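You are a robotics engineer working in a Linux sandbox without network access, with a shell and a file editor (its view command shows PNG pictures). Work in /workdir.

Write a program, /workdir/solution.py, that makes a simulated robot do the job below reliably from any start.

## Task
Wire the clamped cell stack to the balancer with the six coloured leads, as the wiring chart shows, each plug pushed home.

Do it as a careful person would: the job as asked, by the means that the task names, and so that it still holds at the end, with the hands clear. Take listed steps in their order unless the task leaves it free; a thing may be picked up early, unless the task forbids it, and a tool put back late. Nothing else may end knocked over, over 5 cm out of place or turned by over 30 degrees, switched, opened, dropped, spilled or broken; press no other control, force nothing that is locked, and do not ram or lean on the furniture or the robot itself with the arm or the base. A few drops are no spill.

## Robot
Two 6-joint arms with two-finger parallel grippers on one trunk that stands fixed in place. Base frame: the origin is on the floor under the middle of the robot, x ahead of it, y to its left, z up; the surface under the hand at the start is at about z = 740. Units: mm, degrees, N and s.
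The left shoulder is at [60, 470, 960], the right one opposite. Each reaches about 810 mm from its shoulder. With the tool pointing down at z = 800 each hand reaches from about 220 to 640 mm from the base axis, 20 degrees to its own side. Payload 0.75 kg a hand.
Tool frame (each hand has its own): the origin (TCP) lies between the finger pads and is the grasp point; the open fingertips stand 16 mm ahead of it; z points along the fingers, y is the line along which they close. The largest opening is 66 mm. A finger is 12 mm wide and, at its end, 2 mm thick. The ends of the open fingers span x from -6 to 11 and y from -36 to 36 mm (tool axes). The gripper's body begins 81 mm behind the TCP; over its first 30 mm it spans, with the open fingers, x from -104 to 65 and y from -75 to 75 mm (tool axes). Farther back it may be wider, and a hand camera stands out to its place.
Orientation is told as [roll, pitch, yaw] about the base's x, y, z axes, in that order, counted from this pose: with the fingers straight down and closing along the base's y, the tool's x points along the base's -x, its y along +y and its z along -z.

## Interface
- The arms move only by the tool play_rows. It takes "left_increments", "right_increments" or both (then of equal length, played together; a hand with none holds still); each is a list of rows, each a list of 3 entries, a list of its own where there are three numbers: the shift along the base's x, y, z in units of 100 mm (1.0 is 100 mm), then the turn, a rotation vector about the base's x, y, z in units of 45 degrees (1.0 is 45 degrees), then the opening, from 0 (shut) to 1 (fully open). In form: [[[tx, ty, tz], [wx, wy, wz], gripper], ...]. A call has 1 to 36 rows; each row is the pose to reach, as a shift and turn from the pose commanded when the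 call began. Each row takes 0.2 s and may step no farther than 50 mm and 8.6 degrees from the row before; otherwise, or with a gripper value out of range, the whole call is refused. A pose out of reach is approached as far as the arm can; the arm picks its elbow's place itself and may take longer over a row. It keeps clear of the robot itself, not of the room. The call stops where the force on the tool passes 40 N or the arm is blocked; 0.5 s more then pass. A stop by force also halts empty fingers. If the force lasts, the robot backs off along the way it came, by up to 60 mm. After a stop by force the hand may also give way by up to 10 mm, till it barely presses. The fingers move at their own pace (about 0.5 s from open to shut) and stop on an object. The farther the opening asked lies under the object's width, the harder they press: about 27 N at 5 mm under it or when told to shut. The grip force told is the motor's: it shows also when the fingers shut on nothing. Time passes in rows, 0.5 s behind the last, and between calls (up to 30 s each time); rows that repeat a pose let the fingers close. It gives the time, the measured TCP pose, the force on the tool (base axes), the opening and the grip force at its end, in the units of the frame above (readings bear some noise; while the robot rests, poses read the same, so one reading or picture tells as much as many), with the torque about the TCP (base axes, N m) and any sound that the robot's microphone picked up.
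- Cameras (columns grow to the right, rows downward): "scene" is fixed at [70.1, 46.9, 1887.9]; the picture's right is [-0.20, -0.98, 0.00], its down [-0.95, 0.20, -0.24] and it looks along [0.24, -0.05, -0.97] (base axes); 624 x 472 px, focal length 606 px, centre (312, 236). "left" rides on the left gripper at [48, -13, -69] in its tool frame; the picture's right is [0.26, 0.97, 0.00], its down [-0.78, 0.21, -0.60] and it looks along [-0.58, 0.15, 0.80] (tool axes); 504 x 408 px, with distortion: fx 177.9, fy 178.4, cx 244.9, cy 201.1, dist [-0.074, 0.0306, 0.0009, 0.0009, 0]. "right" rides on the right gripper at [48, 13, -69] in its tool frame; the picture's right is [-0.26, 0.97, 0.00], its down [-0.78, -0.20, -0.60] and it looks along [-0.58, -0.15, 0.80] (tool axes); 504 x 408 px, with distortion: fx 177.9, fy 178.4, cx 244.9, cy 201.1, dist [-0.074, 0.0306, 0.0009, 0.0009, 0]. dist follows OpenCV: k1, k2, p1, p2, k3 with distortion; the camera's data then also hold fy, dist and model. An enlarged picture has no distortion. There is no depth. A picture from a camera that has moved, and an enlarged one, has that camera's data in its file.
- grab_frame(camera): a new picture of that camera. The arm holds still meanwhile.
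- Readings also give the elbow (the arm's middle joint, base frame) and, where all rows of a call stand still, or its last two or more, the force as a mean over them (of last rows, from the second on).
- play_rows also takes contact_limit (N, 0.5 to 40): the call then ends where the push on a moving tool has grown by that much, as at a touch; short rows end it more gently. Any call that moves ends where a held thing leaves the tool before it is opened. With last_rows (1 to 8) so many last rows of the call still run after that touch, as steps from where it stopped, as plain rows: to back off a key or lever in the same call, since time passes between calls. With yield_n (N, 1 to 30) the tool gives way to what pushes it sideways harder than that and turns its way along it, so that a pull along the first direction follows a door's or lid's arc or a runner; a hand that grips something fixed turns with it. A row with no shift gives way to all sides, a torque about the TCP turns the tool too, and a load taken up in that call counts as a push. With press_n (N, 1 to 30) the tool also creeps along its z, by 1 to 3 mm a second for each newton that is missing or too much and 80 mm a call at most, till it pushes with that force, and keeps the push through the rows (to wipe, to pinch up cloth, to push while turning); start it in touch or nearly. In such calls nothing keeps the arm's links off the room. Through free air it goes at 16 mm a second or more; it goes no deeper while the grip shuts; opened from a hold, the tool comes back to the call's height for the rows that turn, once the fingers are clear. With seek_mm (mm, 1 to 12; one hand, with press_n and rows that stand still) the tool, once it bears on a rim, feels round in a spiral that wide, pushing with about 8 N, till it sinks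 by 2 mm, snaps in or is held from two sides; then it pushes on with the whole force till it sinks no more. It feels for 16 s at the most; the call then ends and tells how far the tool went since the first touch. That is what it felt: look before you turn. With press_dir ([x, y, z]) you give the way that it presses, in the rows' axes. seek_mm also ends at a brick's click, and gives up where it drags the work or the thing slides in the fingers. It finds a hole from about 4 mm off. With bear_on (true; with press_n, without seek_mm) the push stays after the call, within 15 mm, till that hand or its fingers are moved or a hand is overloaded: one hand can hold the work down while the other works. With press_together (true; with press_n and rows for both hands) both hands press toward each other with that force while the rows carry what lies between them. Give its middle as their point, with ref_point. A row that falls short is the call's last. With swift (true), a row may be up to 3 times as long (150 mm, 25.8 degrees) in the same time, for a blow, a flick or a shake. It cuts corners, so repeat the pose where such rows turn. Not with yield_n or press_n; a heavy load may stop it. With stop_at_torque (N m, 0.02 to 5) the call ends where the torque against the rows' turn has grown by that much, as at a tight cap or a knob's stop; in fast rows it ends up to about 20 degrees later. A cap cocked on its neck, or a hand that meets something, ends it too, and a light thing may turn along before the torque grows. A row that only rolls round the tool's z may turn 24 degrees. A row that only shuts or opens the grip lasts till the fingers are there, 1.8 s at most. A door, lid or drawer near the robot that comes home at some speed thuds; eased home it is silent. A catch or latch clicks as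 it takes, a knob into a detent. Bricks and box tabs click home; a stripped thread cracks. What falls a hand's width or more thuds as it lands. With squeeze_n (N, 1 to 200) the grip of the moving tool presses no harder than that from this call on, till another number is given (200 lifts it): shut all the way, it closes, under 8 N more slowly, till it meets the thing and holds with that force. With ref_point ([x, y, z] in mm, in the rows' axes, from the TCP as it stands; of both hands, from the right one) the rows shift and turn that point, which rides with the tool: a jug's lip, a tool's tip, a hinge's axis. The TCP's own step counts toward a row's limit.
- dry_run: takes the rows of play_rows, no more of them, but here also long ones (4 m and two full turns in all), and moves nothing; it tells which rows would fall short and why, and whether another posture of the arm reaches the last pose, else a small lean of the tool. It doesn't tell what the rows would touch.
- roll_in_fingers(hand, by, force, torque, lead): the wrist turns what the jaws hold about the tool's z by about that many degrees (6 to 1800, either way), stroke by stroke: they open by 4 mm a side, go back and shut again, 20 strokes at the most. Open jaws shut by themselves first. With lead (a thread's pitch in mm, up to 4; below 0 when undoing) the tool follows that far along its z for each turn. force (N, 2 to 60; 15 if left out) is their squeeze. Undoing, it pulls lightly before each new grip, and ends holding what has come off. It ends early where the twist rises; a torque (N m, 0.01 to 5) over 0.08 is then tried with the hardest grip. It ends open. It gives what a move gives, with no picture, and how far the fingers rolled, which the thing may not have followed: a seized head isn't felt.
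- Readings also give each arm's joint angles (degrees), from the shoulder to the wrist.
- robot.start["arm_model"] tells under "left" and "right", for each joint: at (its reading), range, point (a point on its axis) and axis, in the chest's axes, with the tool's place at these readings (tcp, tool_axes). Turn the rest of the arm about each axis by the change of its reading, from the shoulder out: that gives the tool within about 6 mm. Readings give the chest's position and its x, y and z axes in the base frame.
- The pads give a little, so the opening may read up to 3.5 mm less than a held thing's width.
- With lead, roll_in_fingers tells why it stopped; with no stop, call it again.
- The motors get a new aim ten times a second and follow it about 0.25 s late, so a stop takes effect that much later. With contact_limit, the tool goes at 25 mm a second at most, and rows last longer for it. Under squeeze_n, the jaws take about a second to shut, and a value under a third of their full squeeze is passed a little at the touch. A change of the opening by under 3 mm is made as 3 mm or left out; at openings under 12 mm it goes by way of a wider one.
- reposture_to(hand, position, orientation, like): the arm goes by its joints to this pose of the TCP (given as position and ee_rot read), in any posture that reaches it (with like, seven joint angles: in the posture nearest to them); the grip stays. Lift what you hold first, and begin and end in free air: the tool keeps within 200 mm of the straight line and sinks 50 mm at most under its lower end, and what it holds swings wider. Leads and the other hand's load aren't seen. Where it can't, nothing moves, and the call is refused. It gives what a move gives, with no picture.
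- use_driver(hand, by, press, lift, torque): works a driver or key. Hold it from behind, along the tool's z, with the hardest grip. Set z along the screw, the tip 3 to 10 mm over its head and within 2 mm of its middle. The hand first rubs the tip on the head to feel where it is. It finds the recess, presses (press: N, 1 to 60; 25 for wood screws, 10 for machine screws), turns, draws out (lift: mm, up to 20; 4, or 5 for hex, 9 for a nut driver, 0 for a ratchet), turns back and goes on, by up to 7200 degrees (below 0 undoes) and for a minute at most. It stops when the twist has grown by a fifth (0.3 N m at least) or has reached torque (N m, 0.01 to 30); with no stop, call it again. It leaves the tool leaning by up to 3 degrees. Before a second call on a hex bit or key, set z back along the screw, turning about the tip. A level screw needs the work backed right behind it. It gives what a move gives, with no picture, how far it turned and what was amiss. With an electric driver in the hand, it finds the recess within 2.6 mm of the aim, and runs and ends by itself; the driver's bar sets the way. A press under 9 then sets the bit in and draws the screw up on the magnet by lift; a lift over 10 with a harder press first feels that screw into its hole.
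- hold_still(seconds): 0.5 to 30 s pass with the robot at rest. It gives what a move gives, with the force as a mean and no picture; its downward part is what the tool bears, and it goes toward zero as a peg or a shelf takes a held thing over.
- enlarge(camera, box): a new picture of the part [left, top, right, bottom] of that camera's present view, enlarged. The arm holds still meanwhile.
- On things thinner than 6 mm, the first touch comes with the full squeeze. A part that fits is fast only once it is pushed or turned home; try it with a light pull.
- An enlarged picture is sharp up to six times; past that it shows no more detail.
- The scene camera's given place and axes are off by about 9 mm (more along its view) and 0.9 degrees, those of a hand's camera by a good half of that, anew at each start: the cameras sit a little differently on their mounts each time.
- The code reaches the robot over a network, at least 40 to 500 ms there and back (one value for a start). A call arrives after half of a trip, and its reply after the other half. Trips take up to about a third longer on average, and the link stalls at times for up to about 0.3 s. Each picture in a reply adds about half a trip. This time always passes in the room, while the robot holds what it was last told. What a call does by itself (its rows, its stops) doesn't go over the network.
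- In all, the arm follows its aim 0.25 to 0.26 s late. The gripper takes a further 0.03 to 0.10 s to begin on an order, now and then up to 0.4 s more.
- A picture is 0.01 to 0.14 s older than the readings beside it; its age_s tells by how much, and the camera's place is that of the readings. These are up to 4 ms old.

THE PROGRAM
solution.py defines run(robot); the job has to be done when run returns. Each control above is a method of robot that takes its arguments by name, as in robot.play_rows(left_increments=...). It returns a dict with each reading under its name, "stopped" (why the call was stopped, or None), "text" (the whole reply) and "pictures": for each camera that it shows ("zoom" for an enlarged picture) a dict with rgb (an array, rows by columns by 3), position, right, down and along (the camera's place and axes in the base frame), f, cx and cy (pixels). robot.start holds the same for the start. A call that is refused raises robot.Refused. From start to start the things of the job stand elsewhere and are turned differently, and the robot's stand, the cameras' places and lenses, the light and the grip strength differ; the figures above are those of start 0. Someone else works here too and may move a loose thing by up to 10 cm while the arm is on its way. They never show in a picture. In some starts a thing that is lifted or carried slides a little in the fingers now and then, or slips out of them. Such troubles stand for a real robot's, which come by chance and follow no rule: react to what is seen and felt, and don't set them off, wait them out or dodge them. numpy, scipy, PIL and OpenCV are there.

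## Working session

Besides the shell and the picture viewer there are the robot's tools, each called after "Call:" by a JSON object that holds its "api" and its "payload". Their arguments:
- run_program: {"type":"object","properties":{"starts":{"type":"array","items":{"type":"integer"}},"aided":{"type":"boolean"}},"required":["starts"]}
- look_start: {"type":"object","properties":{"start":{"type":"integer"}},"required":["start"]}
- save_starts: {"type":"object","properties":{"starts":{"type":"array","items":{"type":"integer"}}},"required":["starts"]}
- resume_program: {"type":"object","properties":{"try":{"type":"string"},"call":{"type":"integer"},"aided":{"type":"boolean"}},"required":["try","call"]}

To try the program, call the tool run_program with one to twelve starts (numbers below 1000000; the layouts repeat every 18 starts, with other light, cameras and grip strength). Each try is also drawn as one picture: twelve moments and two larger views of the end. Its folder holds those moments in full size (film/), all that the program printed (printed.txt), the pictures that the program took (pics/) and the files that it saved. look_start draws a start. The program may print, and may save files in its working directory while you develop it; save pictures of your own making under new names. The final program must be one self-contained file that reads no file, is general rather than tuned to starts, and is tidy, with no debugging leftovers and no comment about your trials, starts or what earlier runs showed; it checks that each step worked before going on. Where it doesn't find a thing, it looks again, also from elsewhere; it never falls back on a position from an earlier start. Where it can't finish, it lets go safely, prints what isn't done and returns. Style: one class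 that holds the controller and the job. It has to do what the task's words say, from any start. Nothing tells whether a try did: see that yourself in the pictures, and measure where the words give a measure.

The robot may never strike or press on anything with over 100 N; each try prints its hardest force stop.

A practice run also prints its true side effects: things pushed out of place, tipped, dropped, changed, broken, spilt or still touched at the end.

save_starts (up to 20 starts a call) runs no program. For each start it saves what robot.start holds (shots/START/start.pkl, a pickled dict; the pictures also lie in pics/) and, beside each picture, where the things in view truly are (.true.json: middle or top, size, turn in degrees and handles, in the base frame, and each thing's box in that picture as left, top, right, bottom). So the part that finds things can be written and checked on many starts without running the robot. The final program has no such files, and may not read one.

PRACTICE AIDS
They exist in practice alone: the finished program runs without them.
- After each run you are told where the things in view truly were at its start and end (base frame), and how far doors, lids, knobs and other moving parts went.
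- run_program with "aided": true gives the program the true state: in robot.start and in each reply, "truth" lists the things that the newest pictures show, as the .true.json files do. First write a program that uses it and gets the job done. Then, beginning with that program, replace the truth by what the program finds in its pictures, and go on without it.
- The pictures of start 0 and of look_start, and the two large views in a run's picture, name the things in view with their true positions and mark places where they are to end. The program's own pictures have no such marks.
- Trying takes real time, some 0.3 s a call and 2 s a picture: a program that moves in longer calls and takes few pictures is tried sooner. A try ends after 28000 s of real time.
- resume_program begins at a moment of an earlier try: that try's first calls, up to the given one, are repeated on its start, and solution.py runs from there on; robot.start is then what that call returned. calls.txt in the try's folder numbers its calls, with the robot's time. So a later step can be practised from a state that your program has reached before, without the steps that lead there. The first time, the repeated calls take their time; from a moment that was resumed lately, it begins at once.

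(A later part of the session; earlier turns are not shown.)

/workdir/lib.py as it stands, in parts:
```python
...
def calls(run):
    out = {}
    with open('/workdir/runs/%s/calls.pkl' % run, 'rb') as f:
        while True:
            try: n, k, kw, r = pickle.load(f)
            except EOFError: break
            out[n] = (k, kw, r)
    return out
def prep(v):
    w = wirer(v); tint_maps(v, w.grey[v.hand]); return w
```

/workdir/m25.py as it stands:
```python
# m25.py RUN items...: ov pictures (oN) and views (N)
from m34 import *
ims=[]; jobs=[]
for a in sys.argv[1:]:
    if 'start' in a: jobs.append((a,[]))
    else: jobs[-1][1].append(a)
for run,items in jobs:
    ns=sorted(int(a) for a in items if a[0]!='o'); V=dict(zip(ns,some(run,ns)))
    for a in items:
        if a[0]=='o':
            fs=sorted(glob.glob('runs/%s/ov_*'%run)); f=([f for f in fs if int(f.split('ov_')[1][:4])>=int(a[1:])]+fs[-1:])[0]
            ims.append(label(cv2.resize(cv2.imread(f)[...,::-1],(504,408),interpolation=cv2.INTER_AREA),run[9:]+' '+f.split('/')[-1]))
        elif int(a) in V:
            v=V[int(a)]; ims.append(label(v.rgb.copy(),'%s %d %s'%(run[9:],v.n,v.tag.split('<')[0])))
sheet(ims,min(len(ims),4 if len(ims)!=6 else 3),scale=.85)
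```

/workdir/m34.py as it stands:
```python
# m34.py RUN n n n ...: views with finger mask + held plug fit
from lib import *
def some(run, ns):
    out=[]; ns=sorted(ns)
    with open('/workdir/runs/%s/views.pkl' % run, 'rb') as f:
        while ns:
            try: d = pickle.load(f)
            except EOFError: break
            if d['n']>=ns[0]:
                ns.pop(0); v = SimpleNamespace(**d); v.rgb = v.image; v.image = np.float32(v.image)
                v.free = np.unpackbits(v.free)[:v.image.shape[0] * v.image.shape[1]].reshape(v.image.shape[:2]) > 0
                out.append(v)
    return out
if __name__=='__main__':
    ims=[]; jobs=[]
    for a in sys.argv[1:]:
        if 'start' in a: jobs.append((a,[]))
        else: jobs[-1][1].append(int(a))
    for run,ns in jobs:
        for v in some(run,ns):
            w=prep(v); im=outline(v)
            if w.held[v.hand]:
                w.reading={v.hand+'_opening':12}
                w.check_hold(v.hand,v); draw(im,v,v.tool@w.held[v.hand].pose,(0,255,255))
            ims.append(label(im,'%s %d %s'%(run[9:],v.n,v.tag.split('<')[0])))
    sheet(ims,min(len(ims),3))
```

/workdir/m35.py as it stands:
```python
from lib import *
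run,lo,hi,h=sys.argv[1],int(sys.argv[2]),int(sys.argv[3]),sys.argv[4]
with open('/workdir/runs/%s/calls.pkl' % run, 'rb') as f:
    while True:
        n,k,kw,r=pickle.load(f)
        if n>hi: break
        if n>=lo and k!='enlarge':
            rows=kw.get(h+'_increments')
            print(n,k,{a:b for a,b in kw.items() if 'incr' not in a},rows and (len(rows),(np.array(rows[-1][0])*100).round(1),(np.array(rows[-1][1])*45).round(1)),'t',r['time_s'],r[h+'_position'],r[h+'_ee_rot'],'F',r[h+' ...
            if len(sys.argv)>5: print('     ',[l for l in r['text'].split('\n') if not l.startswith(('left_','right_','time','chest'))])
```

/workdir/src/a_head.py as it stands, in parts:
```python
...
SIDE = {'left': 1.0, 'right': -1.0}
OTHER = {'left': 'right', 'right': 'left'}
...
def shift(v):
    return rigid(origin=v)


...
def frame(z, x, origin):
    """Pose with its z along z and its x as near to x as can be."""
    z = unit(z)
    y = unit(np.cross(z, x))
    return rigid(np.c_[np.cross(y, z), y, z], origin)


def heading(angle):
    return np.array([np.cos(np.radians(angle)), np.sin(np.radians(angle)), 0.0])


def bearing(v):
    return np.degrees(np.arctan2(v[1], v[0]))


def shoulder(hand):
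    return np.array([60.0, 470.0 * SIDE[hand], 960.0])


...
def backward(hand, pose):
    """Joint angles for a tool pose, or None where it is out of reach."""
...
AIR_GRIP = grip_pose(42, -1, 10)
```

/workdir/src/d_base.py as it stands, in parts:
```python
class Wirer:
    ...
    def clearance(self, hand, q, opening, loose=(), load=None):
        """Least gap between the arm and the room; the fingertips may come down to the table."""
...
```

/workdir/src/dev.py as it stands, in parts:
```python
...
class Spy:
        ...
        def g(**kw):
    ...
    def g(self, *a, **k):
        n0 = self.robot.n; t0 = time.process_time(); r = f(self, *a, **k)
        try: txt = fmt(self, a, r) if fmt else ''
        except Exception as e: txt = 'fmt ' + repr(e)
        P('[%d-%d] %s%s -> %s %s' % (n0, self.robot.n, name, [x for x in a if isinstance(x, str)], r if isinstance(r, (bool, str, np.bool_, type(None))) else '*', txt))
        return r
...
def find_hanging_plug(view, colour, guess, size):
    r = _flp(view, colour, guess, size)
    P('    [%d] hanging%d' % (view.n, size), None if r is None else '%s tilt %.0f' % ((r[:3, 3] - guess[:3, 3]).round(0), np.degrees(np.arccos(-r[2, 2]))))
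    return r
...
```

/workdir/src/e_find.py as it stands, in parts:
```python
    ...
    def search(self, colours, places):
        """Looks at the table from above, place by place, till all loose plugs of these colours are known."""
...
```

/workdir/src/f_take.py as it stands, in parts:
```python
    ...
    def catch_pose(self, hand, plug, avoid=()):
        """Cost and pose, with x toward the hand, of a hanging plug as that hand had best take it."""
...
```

View /workdir/tmp/b.png

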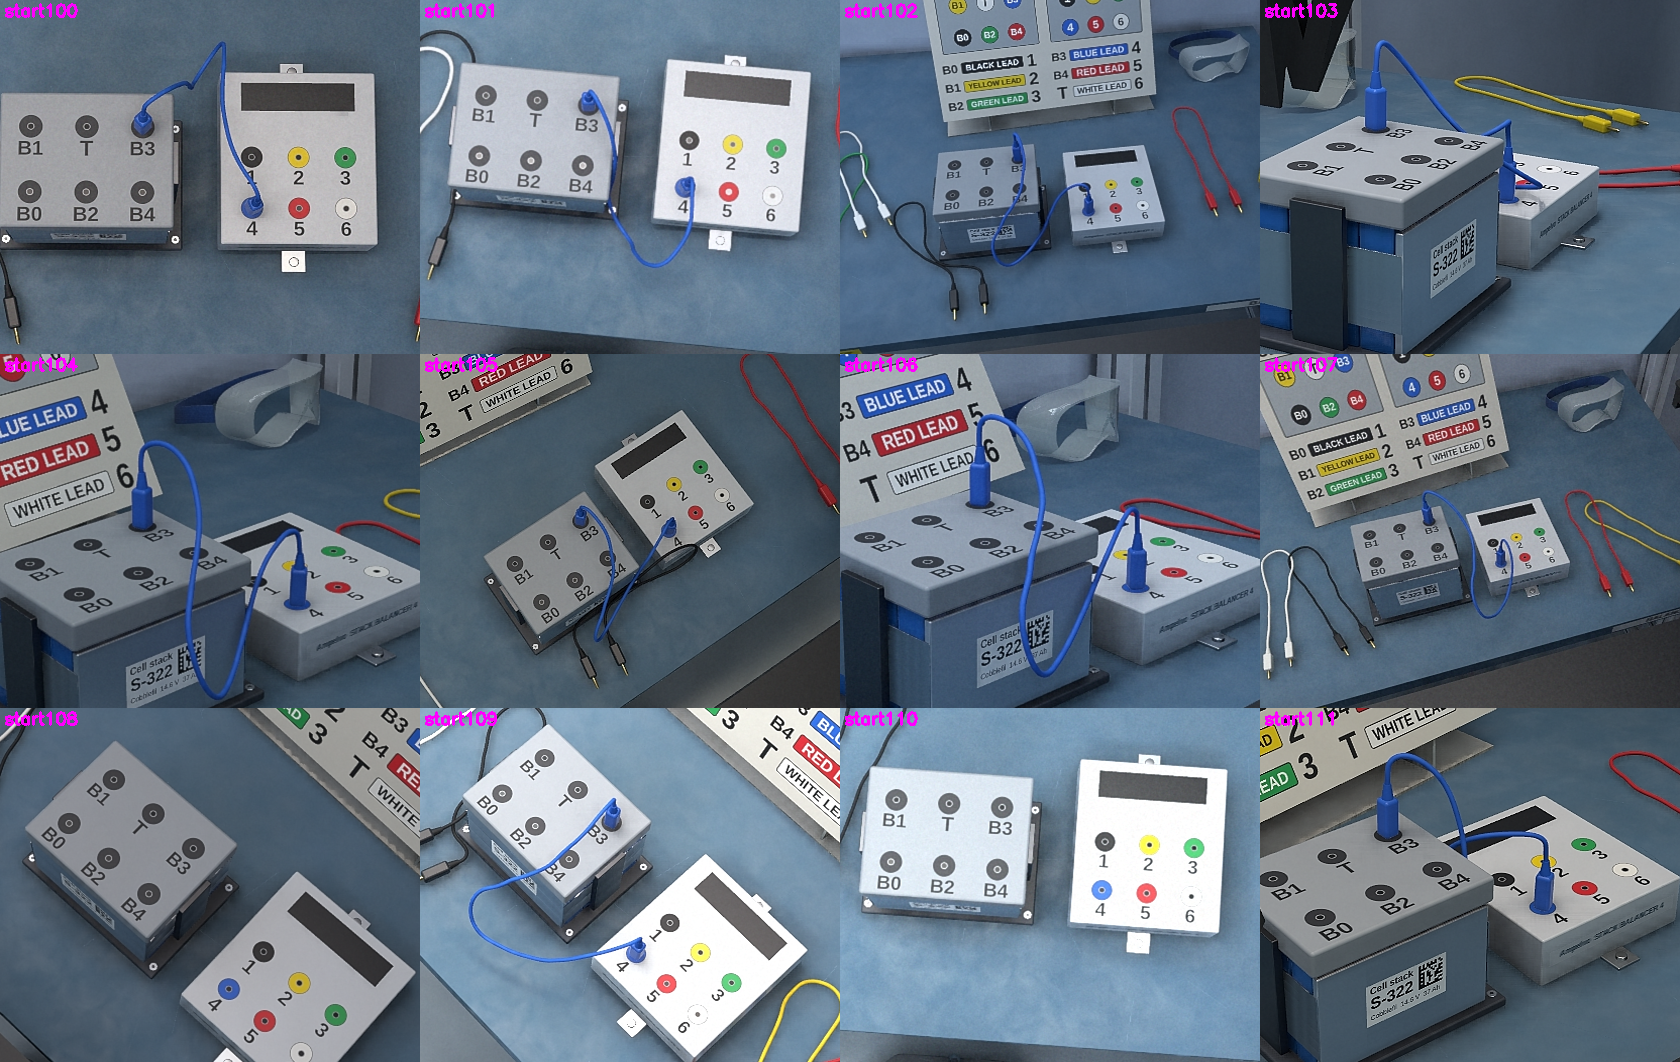

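View /workdir/tmp/a.png

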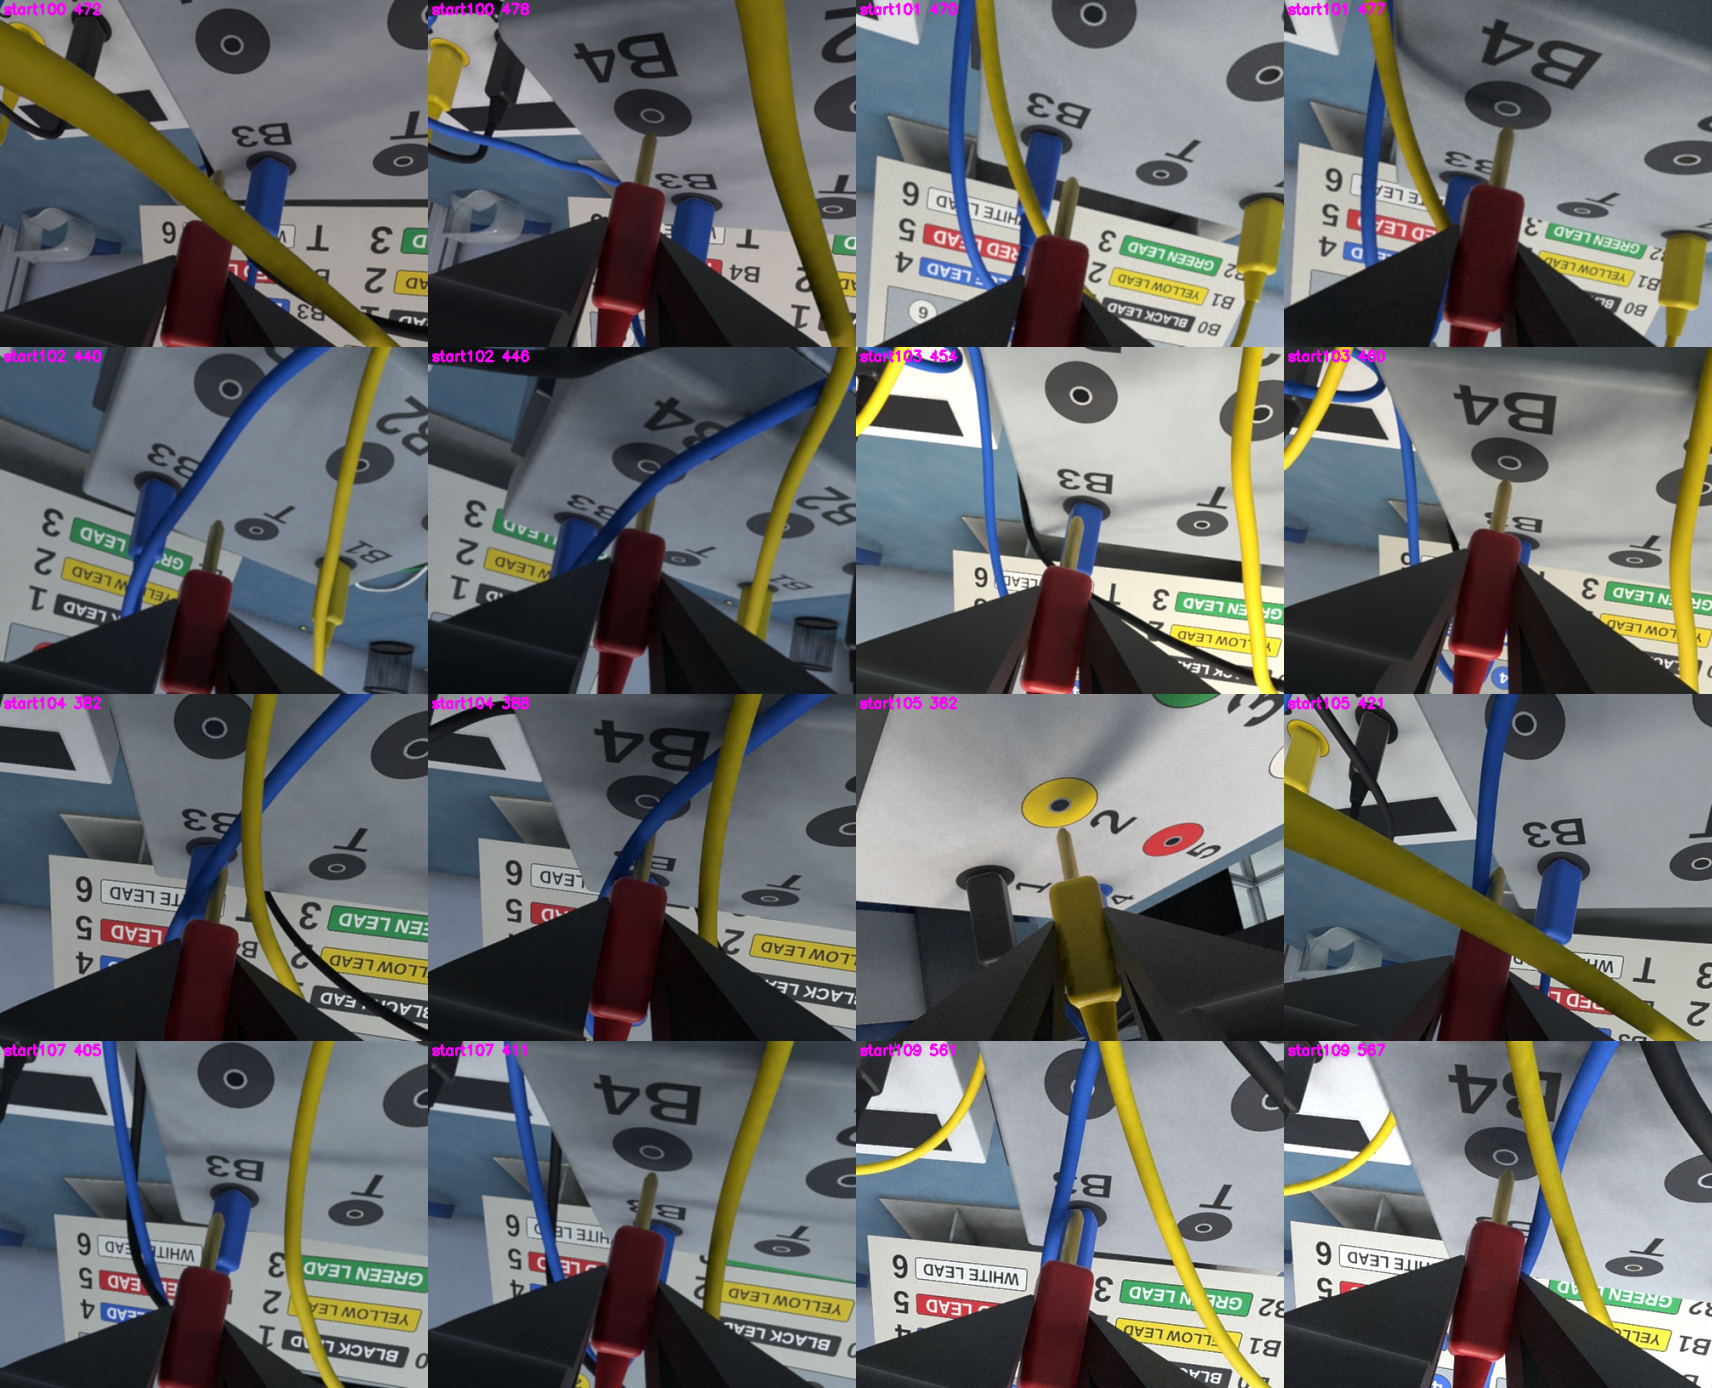

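```bash
cd /workdir; cat > fl.sh <<'E'
#!/bin/bash
awk -v lo=$2 -v hi=$3 '{ if (match($0, /\[[0-9]+/)) n = substr($0, RSTART + 1, RLENGTH - 1) + 0; if (n>=lo && n<=hi) print }' runs/$1/out.txt | cut -c1-${W:-180}
E
chmod +x fl.sh; ./fl.sh 040_start120 400 424; python3 m35.py 040_start120 412 422 left | cut -c1-60,130-330; ./fl.sh 040_start119 711 760;  python3 m35.py 040_start119 722 737 left | sed 's/{.*}//'
```

```text
[400-401] check_hold['left'] -> True lean41.8 corner[-20.   -0.6  -3.4] yaw-0.8 roll-2.3 op11.7
[401-402] check_hold['right'] -> True lean43.2 corner[-11.   -0.3   0.9] yaw-0.1 roll-0.9 op11.9
[405-405] check_hold['left'] -> True lean40.8 corner[-18.7  -0.8  -4.3] yaw-0.8 roll-2.3 op11.7
[404-405] sight_socket['left', 'B0'] -> *  [ 0.1 -0.3 -0.3] tip-m [-0.4  4.5 38. ]
[406-410] approach['left'] -> True err [-0.6  0.4  6. ]
[411-411] check_hold['left'] -> True lean40.9 corner[-18.7  -0.6  -4.4] yaw-0.8 roll-1.8 op11.7
[410-411] sight_socket['left', 'B0'] -> *  [ 0.3 -0.3  0.3] tip-m [-1.6  1.   5.3]
[411-413] approach['left'] -> True err [-0.1 -0.1  1.8]
[402-415] thread B0 True az45 q[  28.   40.   74.   46.   88. -122.] tip [ -1.6  -1.2 -12. ] tilt [-0.3  0. ] lean40.9 corner[-18.7  -0.6  -4.
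[416-417] rock['left'] -> None 15 z -15.2
[417-418] rock['left'] -> None 18 z -17.9
[418-419] rock['left'] -> None 18 z -24.4
[415-420] press_home['left'] -> None False z -24.2
[420-421] rock['left'] -> None -10 z 27.6
[420-421] draw_out['left', 'B0'] -> True 
[422-423] check_hold['left'] -> True lean35.0 corner[-25.5  -0.6   4.9] yaw1.0 roll-0.5 op9.2
[402-423] connect['left'] -> False 
[424-424] meeting_point['right'] -> * [ -95. -185.  158.]
[423-429] change_over['left'] -> None 
412 play_rows {} (1, array([ 0.5, -0.1, -1.3]), array([ 0. ,[1.5, 0.0, 3.0] 11.7 
413 play_rows {} (1, array([-0.4,  0.3, -1. ]), array([ 0. ,[2.1, -1.4, 2.6] 11.7 
414 play_rows {} (2, array([-0., -0., -4.]), array([0., 0., , 2.5] 11.7 
415 play_rows {'press_n': 5, 'press_dir': [0, 0, -1]} (18, a 891.4] [-2.5, -47.7, -136.3] F [3.8, -0.7, 9.3] 11.7 
416 play_rows {'press_n': 12, 'press_dir': [0, 0, -1.0], 'yi.3, 130.9, 890.7] [-1.9, -47.8, -136.7] F [2.7, 0.0, 13.6] 11.7 
417 play_rows {'press_n': 15, 'yield_n': 1, 'press_dir': [0,346339165025]} (18, array([0., 0., 0.]), array([ 0.2, -0.1,  0. ])) t 738.0 [399.1, 130.5, 888.4] [-0.4, -48.4, -137.5] F [5.2, 1.1, 18.8] 11.7 
418 play_rows {'press_n': 18, 'yield_n': 1, 'press_dir': [0,2099200584]} (18, array([0., 0., 0.]), array([ 1.7,  0.3, -0. ])) t 742.4 [398.6, 130.5, 885.7] [1.2, -48.0, -137.7] F [3.7, 4.6, 19.9] 11.7 
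419 play_rows {'press_n': 18, 'yield_n': 1, 'press_dir': [0,58096013432]} (18, array([0., 0., 0.]), array([ 2.3,  1.6, -0. ])) t 746.7 [396.0, 127.8, 879.3] [-0.9, -48.6, -135.9] F [8.5, 2.9, 17.4] 9.5 
420 play_rows {'press_n': 1, 'press_dir': [0, 0, -1.0], 'yie6, 128.1, 879.5] [-0.9, -49.0, -135.9] F [0.7, 2.5, 4.6] 9.5 
421 play_rows {'press_n': 10, 'yield_n': 1, 'press_dir': [0,7451070494235]} (18, array([0., 0., 0.]), array([0., 0., 0.])) t 753.4 [383.2, 120.8, 930.8] [-5.8, -50.7, -134.6] F [2.2, -2.8, -3.6] 9.2 
422 play_rows {} (8, array([ 0.,  0., 60.]), array([0., 0., 3, -5.0] 9.2 
[715-715] check_hold['left'] -> True lean38.2 corner[-18.2   0.4  -1.9] yaw-0.1 roll1.7 op11.7
[714-715] sight_socket['left', 'B1'] -> *  [ 0.1 -2.   0.2] tip-m [ 2.2  4.7 43. ]
[716-720] approach['left'] -> True err [-0.4  0.3  7.8]
[721-721] check_hold['left'] -> True lean37.4 corner[-17.4   0.6  -2.3] yaw-0.2 roll2.6 op11.7
[720-721] sight_socket['left', 'B1'] -> *  [ 0.  -0.9 -0.4] tip-m [-1.  -0.5  8.3]
[721-729] approach['left'] -> True err [ 0.7 -0.6 -1.7]
[711-731] thread B1 True az75 q[  28.   38.   80.   59.   62. -105.] tip [  0.2  -2.6 -11.6] tilt [0.5 1.1] lean37.4 corner[-17.4   0.6  -2.
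[732-733] rock['left'] -> None 15 z -13.6
[733-734] rock['left'] -> None 18 z -16.2
[734-735] rock['left'] -> None 18 z -20.7
[731-736] press_home['left'] -> None False z -20.1
[736-737] rock['left'] -> None -10 z 27.4
[736-737] draw_out['left', 'B1'] -> True 
[738-739] check_hold['left'] -> True lean35.4 corner[-21.4   0.8   4.6] yaw1.5 roll1.5 op10.3
[742-742] check_hold['left'] -> True lean38.1 corner[-22.3   0.8   6. ] yaw2.0 roll1.2 op10.3
[741-742] sight_socket['left', 'B1'] -> * HIDDEN [0. 0. 0.] tip-m [-0.   0.8 44.5]
[743-748] approach['left'] -> True err [-0.7  0.6  3.1]
[748-749] sweep['left'] -> True 
[750-750] check_hold['left'] -> True lean46.5 corner[-22.1   0.1   7.7] yaw1.3 roll-0.2 op9.5
[749-750] sight_socket['left', 'B1'] -> *  [-0.2 -1.1 -0.2] tip-m [-5.5  0.5  3.7]
[751-757] approach['left'] -> True err [-0.6  1.1  6.1]
[758-758] check_hold['left'] -> True lean46.5 corner[-22.8  -0.5   8.1] yaw1.0 roll-1.8 op9.4
[757-758] sight_socket['left', 'B1'] -> *  [-0.2 -1.  -0.4] tip-m [-1.4  2.3  6.7]
[739-758] thread B1 False az75 q[ 30.  38.  73.  47.  66. -94.] tip [-1.6  1.3  6.2] tilt [-0.8  0.2] lean46.5 corner[-22.8  -0.5   8.
[758-758] draw_out['left', 'B1'] -> True 
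[759-760] check_hold['left'] -> True lean48.2 corner[-25.   -0.4  10.1] yaw0.9 roll-2.0 op9.4
[711-760] connect['left'] -> False 
[760-766] change_over['left'] -> None 
722 play_rows  (1, array([ 0. ,  1.1, -4.3]), array([ 0.5, -0.1, -0. ])) t 1371.7 [462.7, 80.0, 907.2] [3.0, -50.7, -106.7] F [1.3, 0.0, 2.6] 11.7 
723 play_rows  (1, array([ 0. ,  0.4, -1.5]), array([ 0.2, -0. , -0. ])) t 1372.7 [461.5, 81.2, 903.6] [2.7, -50.1, -106.9] F [-7.1, 3.6, 0.8] 11.7 
724 play_rows  (1, array([ 1.1, -0.9,  0.8]), array([-0.3, -0.2,  0.3])) t 1373.6 [461.9, 81.0, 903.1] [2.7, -50.1, -106.8] F [-7.3, 5.1, 1.2] 11.7 
725 play_rows  (1, array([ 0.8, -0.8,  0.7]), array([-0.3, -0.1,  0.2])) t 1374.5 [462.3, 79.0, 902.7] [2.7, -50.7, -106.6] F [-7.1, 4.5, 1.8] 11.7 
726 play_rows  (1, array([ 0.4,  1.1, -1.4]), array([ 0.5, -0.2,  0. ])) t 1375.5 [463.3, 79.6, 901.7] [3.0, -50.4, -106.8] F [-6.6, 4.2, 0.4] 11.7 
727 play_rows  (1, array([-0.6,  0.5, -0.5]), array([ 0.2,  0.1, -0.1])) t 1376.4 [463.4, 79.7, 901.5] [3.0, -50.3, -106.7] F [0.4, 0.5, 2.7] 11.7 
728 play_rows  (1, array([-0.6,  0.4, -0.3]), array([ 0.1,  0.1, -0.1])) t 1377.6 [463.4, 79.7, 901.4] [3.0, -50.3, -106.7] F [0.6, -1.4, 1.2] 11.7 
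729 play_rows  (1, array([-0.6,  0.4, -0.3]), array([ 0.1,  0.1, -0.1])) t 1378.5 [463.4, 79.6, 901.4] [3.0, -50.3, -106.8] F [4.0, -2.4, 2.3] 11.7 
730 play_rows  (2, array([-0., -0., -4.]), array([0., 0., 0.])) t 1379.7 [463.3, 79.4, 901.2] [3.2, -50.2, -107.0] F [-1.0, 1.6, 2.6] 11.7 
731 play_rows  (18, array([-1.1,  1. ,  0. ]), array([0., 0., 0.])) t 1384.1 [463.6, 78.0, 891.9] [3.5, -50.8, -107.4] F [3.4, -0.5, 9.2] 11.7 
732 play_rows  (5, array([0., 0., 0.]), array([0., 0., 0.])) t 1385.8 [463.8, 77.8, 891.6] [3.8, -51.3, -107.5] F [0.1, 2.1, 12.8] 11.7 
733 play_rows  (18, array([0., 0., 0.]), array([-0.4,  0.4, -0. ])) t 1390.2 [463.5, 77.8, 889.4] [6.7, -53.0, -109.4] F [1.6, 2.7, 17.1] 11.7 
734 play_rows  (18, array([0., 0., 0.]), array([ 2.5,  1.9, -0. ])) t 1394.7 [463.6, 76.8, 886.8] [5.3, -52.4, -108.1] F [0.3, 2.7, 20.2] 11.7 
735 play_rows  (18, array([0., 0., 0.]), array([ 1.4,  1.1, -0. ])) t 1399.0 [464.0, 75.4, 882.3] [5.5, -52.3, -108.0] F [0.6, 5.9, 20.1] 10.4 
736 play_rows  (8, array([0., 0., 0.]), array([0., 0., 0.])) t 1401.4 [462.8, 75.6, 882.9] [4.7, -52.4, -107.4] F [-0.3, 1.3, 6.0] 10.3 
737 play_rows  (18, array([0., 0., 0.]), array([0., 0., 0.])) t 1405.7 [452.8, 69.9, 931.1] [0.2, -51.5, -105.8] F [8.8, -5.9, -3.4] 10.3 
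```

```bash
cd /workdir; cat > m49.py <<'E'
import sys,glob,re,collections
for run in sys.argv[1:]:
  for f in sorted(glob.glob('runs/%s_*/out.txt'%run)):
    st=f.split('start')[1].split('/')[0]; L=open(f).read().split('\n'); out={'left':[], 'right':[]}; col=None
    for i,l in enumerate(L):
        m=re.search(r"fetch\['(\w+)'",l)
        if m: col=m[1][:3]
        m=re.search(r"close_on\['(\w+)'\] -> (\w+)",l)
        if m and any('hanging' in k for k in L[max(i-3,0):i]):
            if m[2]=='False': out[m[1]].append(col+':X'); continue
            c=re.search(r'lean(\S+) corner\[(.*?)\]',L[i+1])
            if c: v=[float(x) for x in c[2].split()]; out[m[1]].append('%s:%.0f/%.0f/l%.0f'%(col,v[0],v[2],float(c[1])))
    for h in out: print(st,h[0],' '.join(out[h]))
E
python3 m49.py 040
cat > m50.py <<'E'
import sys,glob,re,collections
R=[]
for run in sys.argv[1:]:
  for f in sorted(glob.glob('runs/%s_*/out.txt'%run)):
    st=f.split('start')[1].split('/')[0]; L=open(f).read().split('\n')
    if st in('108','110'): continue
    for i,l in enumerate(L):
        m=re.match(r'\[(\d+)-(\d+)\] thread (\S+) True.*lean(\S+) corner\[\s*(\S+)\s+(\S+)\s+([-\d.]+)',l)
        if m:
            n=0
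            for k in L[i+1:]:
                n+=' rock' in k
                if 'press_home' in k: R.append((float(m[5]),float(m[7]),float(m[4]),n,'True' in k,st,m[3])); break
for lo in range(-24,0,2):
    r=[x for x in R if lo<=x[0]<lo+2]
    print(lo,len(r),'first',sum(x[3]==1 and x[4] for x in r),'later',sum(x[3]>1 and x[4] for x in r),'fail',[(x[5],x[6]) for x in r if not x[4]])
E
python3 m50.py 039 040
```

```text
113 l red:-16/-0/l34 red:2/3/l44 red:-7/-3/l40 blu:-12/-1/l42 bla:X bla:X bla:-16/-0/l39 yel:-2/4/l44 yel:-9/-1/l40
113 r bla:-6/0/l41 gre:-4/0/l43 whi:-7/-2/l41 yel:-12/2/l41
114 l red:-8/0/l43 blu:-10/-1/l41 whi:-11/0/l42 yel:-10/-1/l39
114 r blu:-11/-1/l42 bla:-11/-0/l41 gre:-10/-1/l41 whi:-13/1/l40
115 l red:X red:-9/1/l40 blu:-10/-1/l42 bla:-13/-1/l42 whi:X whi:-13/-1/l48 yel:-12/-2/l41
115 r bla:-7/0/l41 gre:-13/4/l42 whi:-8/3/l53
116 l red:-14/-1/l40 blu:-11/-1/l41 blu:X blu:X blu:-13/2/l40 bla:-16/3/l42 yel:-10/0/l40
116 r blu:-17/1/l41 bla:-12/1/l47 gre:-7/-0/l41 whi:-4/3/l42 yel:-13/-2/l42
117 l red:-11/-1/l41 blu:-10/-0/l40 yel:-13/-1/l40
117 r bla:-10/-0/l40 gre:-8/0/l40 whi:-10/-1/l42
118 l red:-13/-1/l42 blu:-10/-0/l42 blu:-10/-1/l42 blu:-10/-1/l42 bla:-11/2/l44 yel:-10/-1/l39
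118 r bla:X bla:-10/-0/l40 gre:-8/-2/l42 whi:-11/0/l41
119 l red:-5/2/l43 blu:-15/1/l40 bla:-12/-0/l43 yel:X yel:-18/-1/l38 yel:X yel:1/-2/l42 yel:X yel:-20/1/l40 yel:X yel:1/-3/l39 yel:X yel:-19/-0/l40
119 r blu:-10/0/l43 bla:-12/2/l44 gre:-12/-1/l40 whi:-7/2/l41
120 l red:-12/-0/l40 blu:X blu:-7/-2/l37 blu:-0/1/l42 blu:-8/-1/l38 bla:4/2/l41 bla:-12/-1/l30 bla:-18/-5/l40 bla:-3/1/l43 whi:-7/-2/l35 whi:-9/-2/l37 yel:-10/0/l41
120 r bla:-11/1/l43 gre:-8/0/l42 whi:-15/-0/l40 yel:-14/3/l42 yel:-18/-5/l39 yel:-4/0/l39 yel:-8/-0/l40
121 l red:-8/-1/l42 blu:-11/-1/l40 gre:-12/0/l42 yel:-13/0/l41
121 r blu:X blu:-13/0/l41 bla:-7/-0/l43 gre:-13/2/l42 whi:-14/1/l43 yel:-12/-0/l44
122 l red:-5/1/l44 blu:-12/-0/l41 bla:-14/0/l40 whi:-11/-2/l40 yel:X yel:-8/-0/l40
122 r bla:-11/-1/l39 gre:-7/1/l41 whi:-9/-1/l41
123 l red:X red:-11/0/l38 blu:-12/0/l41 bla:-14/0/l41 gre:-9/-0/l44 yel:-11/-1/l43
123 r bla:-13/-1/l41 gre:-15/-2/l43 whi:-13/1/l41
124 l red:-11/-2/l39 blu:-11/-2/l41 gre:X gre:-10/2/l42 whi:-14/-1/l43 yel:-8/2/l42
124 r bla:-8/0/l41 gre:X gre:-11/1/l39 whi:X whi:-11/-1/l41
-24 0 first 0 later 0 fail []
-22 0 first 0 later 0 fail []
-20 2 first 0 later 1 fail [('120', 'B0')]
-18 2 first 1 later 0 fail [('119', 'B1')]
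-16 8 first 7 later 0 fail [('105', 'B4')]
-14 19 first 17 later 1 fail [('105', 'B4')]
-12 42 first 36 later 3 fail [('119', '4'), ('124', '6')]
-10 70 first 64 later 3 fail [('103', 'B2'), ('105', 'B4'), ('120', '2')]
-8 45 first 42 later 2 fail [('104', 'T')]
-6 72 first 65 later 2 fail [('104', 'B4'), ('105', 'B4'), ('116', '4'), ('120', '2'), ('120', '2')]
-4 16 first 15 later 0 fail [('105', 'B4')]
-2 0 first 0 later 0 fail []
```

```bash
cd /workdir; cat > m51.py <<'E'
from lib import *
import re as _re
for d in sorted(glob.glob('runs/%s_*'%sys.argv[1])):
    run=d[5:]; L=open(d+'/out.txt').read().split('\n'); C=None
    for i,l in enumerate(L):
        m=_re.match(r"\[(\d+)-(\d+)\] close_on\['(\w+)'\] -> False",l)
        if m:
            C=C or calls(run); n=int(m[2]); h=m[3]
            ops=[C[k][2][h+'_opening'] for k in range(int(m[1])+1,n+1)]
            prev=[k for k in L[max(i-4,0):i] if 'hanging' in k]
            print(run[4:],m[1],m[2],h,'min op',min(ops),prev[-1].strip() if prev else 'table')
E
python3 m51.py 040
```

```text
start113 350 358 left min op 16.6 [350] hanging50 [-4. -1.  3.] tilt 24
start113 364 372 left min op 17.0 [364] hanging50 [-1. -0.  1.] tilt 22
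start114 397 405 right min op 16.0 table
start115 97 105 left min op 0.0 [97] hanging50 [-3.  0.  3.] tilt 5
start115 554 562 left min op 16.2 [554] hanging50 [-4.  1.  1.] tilt 27
start116 342 350 left min op 17.1 [342] hanging50 [-3.  1.  1.] tilt 27
start116 353 363 left min op 16.3 [353] hanging50 [-0. -1.  1.] tilt 25
start116 434 448 left min op 0.0 tableTraceback (most recent call last):
  File "/workdir/m51.py", line 9, in <module>
    ops=[C[k][2][h+'_opening'] for k in range(int(m[1])+1,n+1)]
         ~~~~~~~^^^^^^^^^^^^^^
KeyError: 'left_opening'
```

```bash
cd /workdir; sed -i "s/ops=\[C\[k\]\[2\]\[h+'_opening'\] for/ops=[C[k][2].get(h+'_opening',99) for/" m51.py; python3 m51.py 040; python3 m25.py 040_start113 350 364 040_start115 97 554 040_start116 342 353 040_start119 687 778
```

```text
start113 350 358 left min op 16.6 [350] hanging50 [-4. -1.  3.] tilt 24
start113 364 372 left min op 17.0 [364] hanging50 [-1. -0.  1.] tilt 22
start114 397 405 right min op 16.0 table
start115 97 105 left min op 0.0 [97] hanging50 [-3.  0.  3.] tilt 5
start115 554 562 left min op 16.2 [554] hanging50 [-4.  1.  1.] tilt 27
start116 342 350 left min op 17.1 [342] hanging50 [-3.  1.  1.] tilt 27
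start116 353 363 left min op 16.3 [353] hanging50 [-0. -1.  1.] tilt 25
start116 434 448 left min op 0.0 table
start116 458 462 left min op 28.1 table
start116 944 949 left min op 22.1 table
start116 1022 1033 left min op 14.0 table
start116 1109 1117 left min op 17.1 table
start116 1122 1130 left min op 17.1 table
start116 1146 1154 left min op 17.1 table
start118 305 313 right min op 16.2 [305] hanging50 [-3. -1.  2.] tilt 3
start119 687 695 left min op 16.6 [687] hanging50 [-0.  4.  3.] tilt 2
start119 778 787 left min op 16.0 [778] hanging50 [-5. -1.  3.] tilt 12
start119 802 810 left min op 16.6 [802] hanging50 [-0. -4.  1.] tilt 15
start119 867 875 left min op 16.9 [867] hanging50 [1. 0. 1.] tilt 14
start119 891 899 left min op 16.6 [891] hanging50 [-0. -3.  0.] tilt 19
start120 180 188 left min op 0.0 [180] hanging50 [-3. -1.  3.] tilt 7
start121 228 240 right min op 16.6 [228] hanging50 [-1. -0. -1.] tilt 17
start122 662 670 left min op 16.7 [662] hanging50 [-2. -2.  2.] tilt 2
start123 97 110 left min op 16.5 [97] hanging50 [-2. -1.  1.] tilt 2
start123 812 819 right min op 21.8 table
start123 823 829 right min op 27.9 table
start124 369 378 right min op 16.2 [369] hanging50 [ 3. -1. -1.] tilt 2
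start124 412 420 left min op 16.8 [412] hanging50 [ 3. -0. -2.] tilt 32
start124 518 530 right min op 16.0 [518] hanging50 [-1.  0.  0.] tilt 3
```

View /workdir/tmp/a.png

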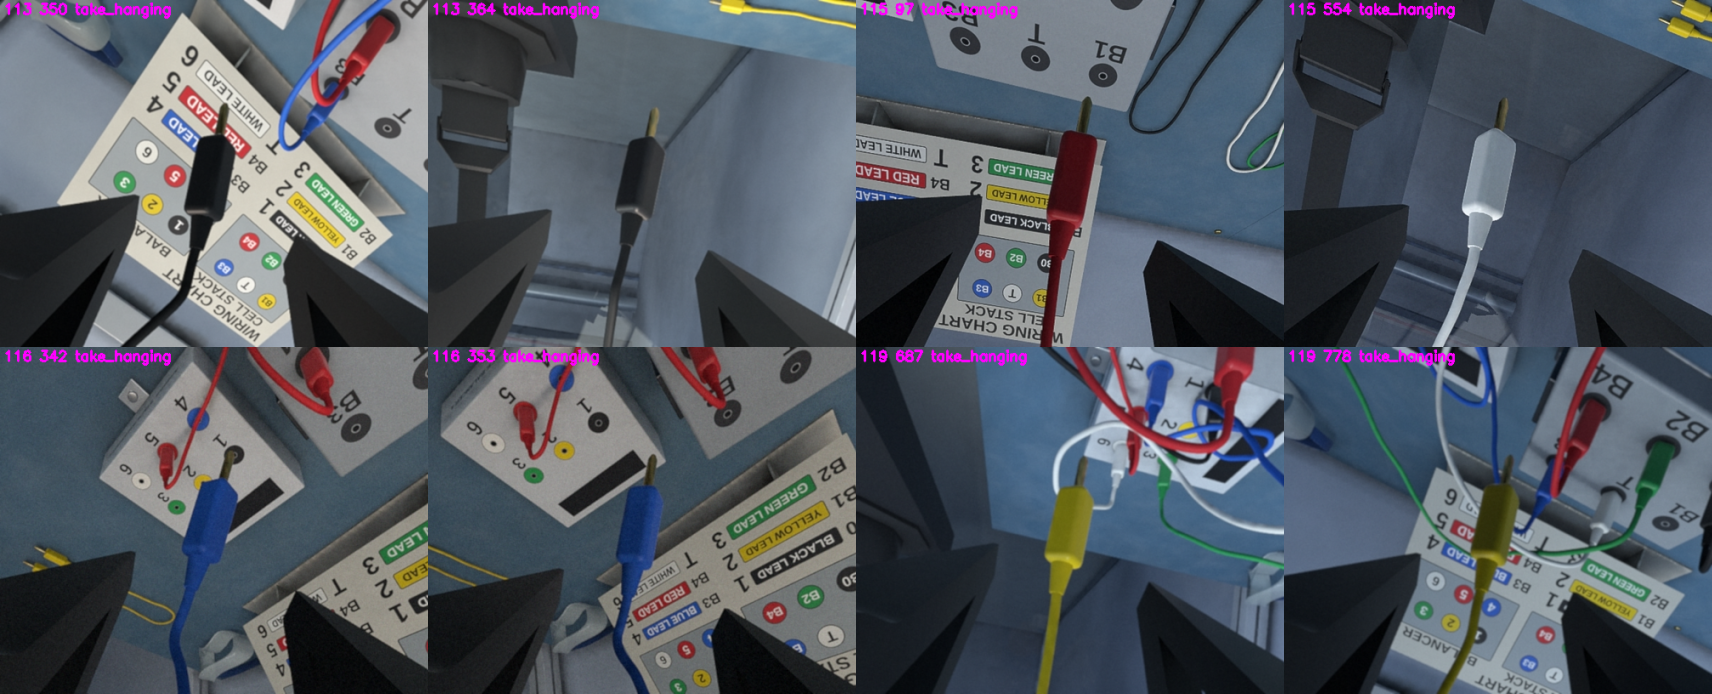

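```bash
cd /workdir; ls runs/040_start116 | tr '\n' ' '; python3 m25.py 040_start116 o460 o478 o931 o947 o1046 o1049 o1053 1109 1122 1146 o1159 o1170
```

```text
calls.pkl calls.txt film film.png out.txt ov_0163_red.png ov_0257_stop.png ov_0461_stop.png ov_0478_blue.png ov_0609_black.png ov_0704_green.png ov_0804_white.png ov_0931_yellow.png ov_0948_stop.png ov_1047_stop.png ov_1050_stop.png ov_1052_stop.png ov_1054_stop.png ov_1159_blue.png ov_1171_end.png pics printed.txt solution.py views.pkl 
```

View /workdir/tmp/a.png

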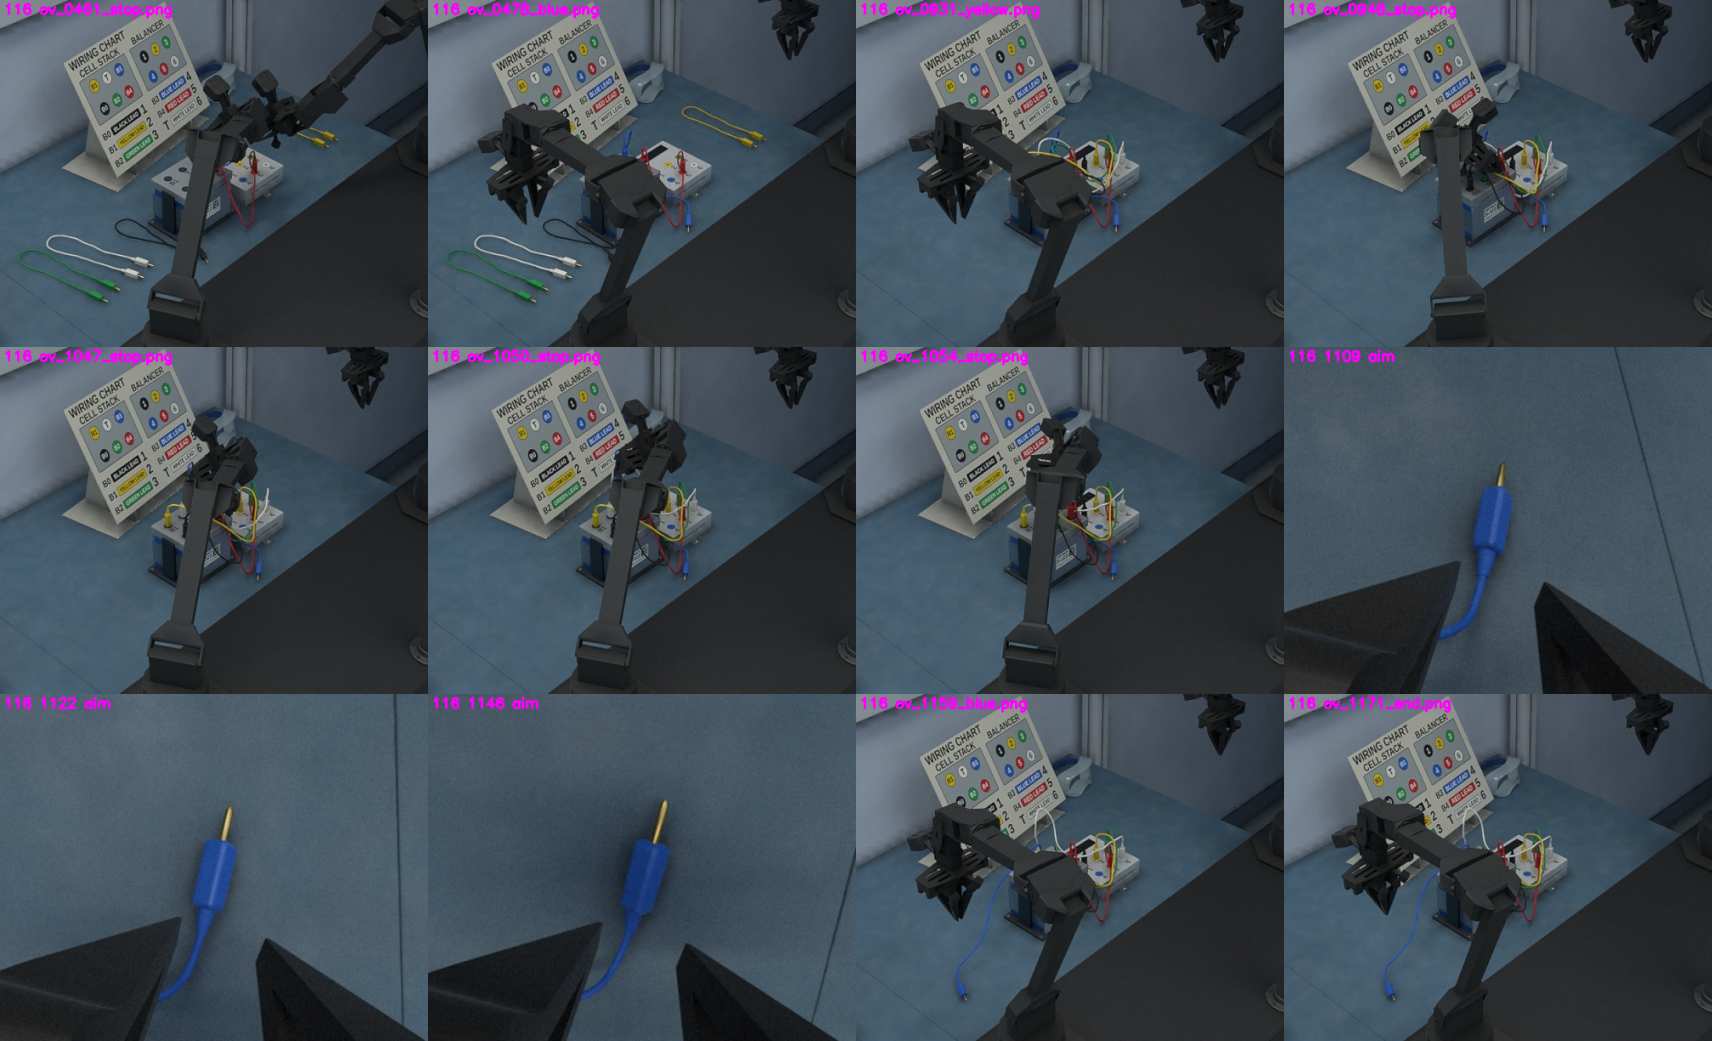

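```bash
cd /workdir; cat > m52.py <<'E'
from m34 import *
run,n=sys.argv[1],int(sys.argv[2])
v=some(run,[n])[0]; w=prep(v); C=calls(run); w.reading=[C[k][2] for k in range(n,0,-1) if 'left_opening' in C[k][2]][0]
hand=v.hand; holder=OTHER[hand]
plug=find_hanging_plug(v,w.held[holder].colour,frame(-Z,X,v.target),50)
print(plug[:3,3]-w.panel['stack'][:3,3], plug[:3,2], w.panel['stack'][:3,3])
for yaw in range(-105,106,15):
    pose=frame(plug[:3,2],heading(bearing(shoulder(hand)-plug[:3,3])+yaw),plug[:3,3]); g=pose@AIR_GRIP
    print(yaw,[(None if q is None else (q.round(0),round(w.clearance(hand,q,45)))) for q in [backward(hand,g@shift(-d*Z)) for d in (-5,80)]])
for h in SIDE:
  for side in (-100,-50,0,50,100,150):
   for height in (250,280):
    end=np.array([w.panel['stack'][0,3]-95,side*SIDE[OTHER[h]],w.table+height])
    print(h,side,height,' '.join('%4.0f'%w.catch_pose(h,frame(-Z+np.tan(np.radians(36))*heading(a),X,end))[0] for a in range(0,360,30)))
E
python3 m52.py 040_start114 353; grep -h "meeting_point" runs/040_start*/out.txt | sed 's/.*meeting_point//' | sort | uniq -c | sort -rn | head -30
```

```text
[-82.51 -71.53 139.78] [-0.55  0.14 -0.82] [486.55  -8.42 862.83]
-105 [None, None]
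-90 [None, None]
-75 [None, None]
-60 [None, None]
-45 [None, None]
-30 [None, None]
-15 [None, None]
0 [None, None]
15 [None, None]
30 [None, None]
45 [None, None]
60 [None, None]
75 [None, None]
90 [None, None]
105 [None, None]
left -100 250    8    8    6    7    5    4    4    6    6    7    7    9
left -100 280    8    8    6    7    5    4    4    6    6    7    7    8
left -50 250    8    8    6    6    8    4    4    6    6    7    7    9
left -50 280    8    7    6    7    9    4    4    6    6    7    7    8
left 0 250    9    7    6    7  inf    5    4    6    6    6    8    9
left 0 280    9    7    7    8  inf  inf    4    6    6    6    7    9
left 50 250    9    7    7  inf  inf  inf    5    6    7    6    8    9
left 50 280    9    7    8  inf  inf  inf    5    6    6    6    8    9
left 100 250    9    7   10  inf  inf  inf    7    6    7    6    8    9
left 100 280    9    7  inf  inf  inf  inf  inf    6    6    6    8    9
left 150 250    9    8  inf  inf  inf  inf  inf    6    7    7    8   10
left 150 280    8    9  inf  inf  inf  inf  inf    6    7    7    9   10
right -100 250    8   10   10   11   12   12   12   11   10    8    7    7
right -100 280    8    9   10   11   12   11   12   12   10    8    7    7
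right -50 250    8   10   10   11   12   12   12   12   11    8    7    7
right -50 280    8    9   10   11   12   12   12   12   13    8    7    7
right 0 250    9   10   10   11   12   12   12   13  inf   10    8    8
right 0 280    9   10   10   11   11   12   12  inf  inf   11    8    8
right 50 250    9   10   10   10   12   12   12  inf  inf  inf    8    8
right 50 280    9   10   10   10   12   12   13  inf  inf  inf    9    8
right 100 250   10   11   11   10   12   13   15  inf  inf  inf   11    9
right 100 280   10   11   11   10   12   13  inf  inf  inf  inf  inf    9
right 150 250   10   11   11   11   13   14  inf  inf  inf  inf  inf    9
right 150 280    9   11   11   11   12   14  inf  inf  inf  inf  inf   10
      6 ['right'] -> * [-95. -88. 158.]
      6 ['right'] -> * [-95. -83. 158.]
      6 ['right'] -> * [ -95. -135.  128.]
      6 ['left'] -> * [-95. -35. 128.]
      6 ['left'] -> * [-95.  12. 128.]
      5 ['right'] -> * [-95. -92. 128.]
      5 ['right'] -> * [-95.  13. 128.]
      5 ['left'] -> * [-95.  67. 128.]
      5 ['left'] -> * [-95.  17. 158.]
      5 ['left'] -> * [-95.  12. 158.]
      4 ['right'] -> * [-95. -88. 128.]
      4 ['right'] -> * [-95. -37. 128.]
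      4 ['right'] -> * [-95.  10. 158.]
      3 ['right'] -> * [-95. -81. 158.]
      3 ['right'] -> * [-95. -31. 128.]
      3 ['right'] -> * [-95.  19. 128.]
      3 ['right'] -> * [ -95. -188.  158.]
      3 ['right'] -> * [ -95. -133.  128.]
      3 ['left'] -> * [-95. 119. 128.]
      3 ['left'] -> * [-95. 113. 158.]
      3 ['left'] -> * [-95. 110. 158.]
      3 ['left'] -> * [-95.  65. 158.]
      2 ['right'] -> * [-95. -90. 158.]
      2 ['right'] -> * [-95. -87. 158.]
      2 ['right'] -> * [-95. -85. 158.]
      2 ['right'] -> * [-95. -42. 128.]
      2 ['right'] -> * [-95. -31. 158.]
      2 ['right'] -> * [-95.  19. 158.]
      2 ['left'] -> * [-95. 113. 128.]
      2 ['left'] -> * [-95. 112. 158.]
```

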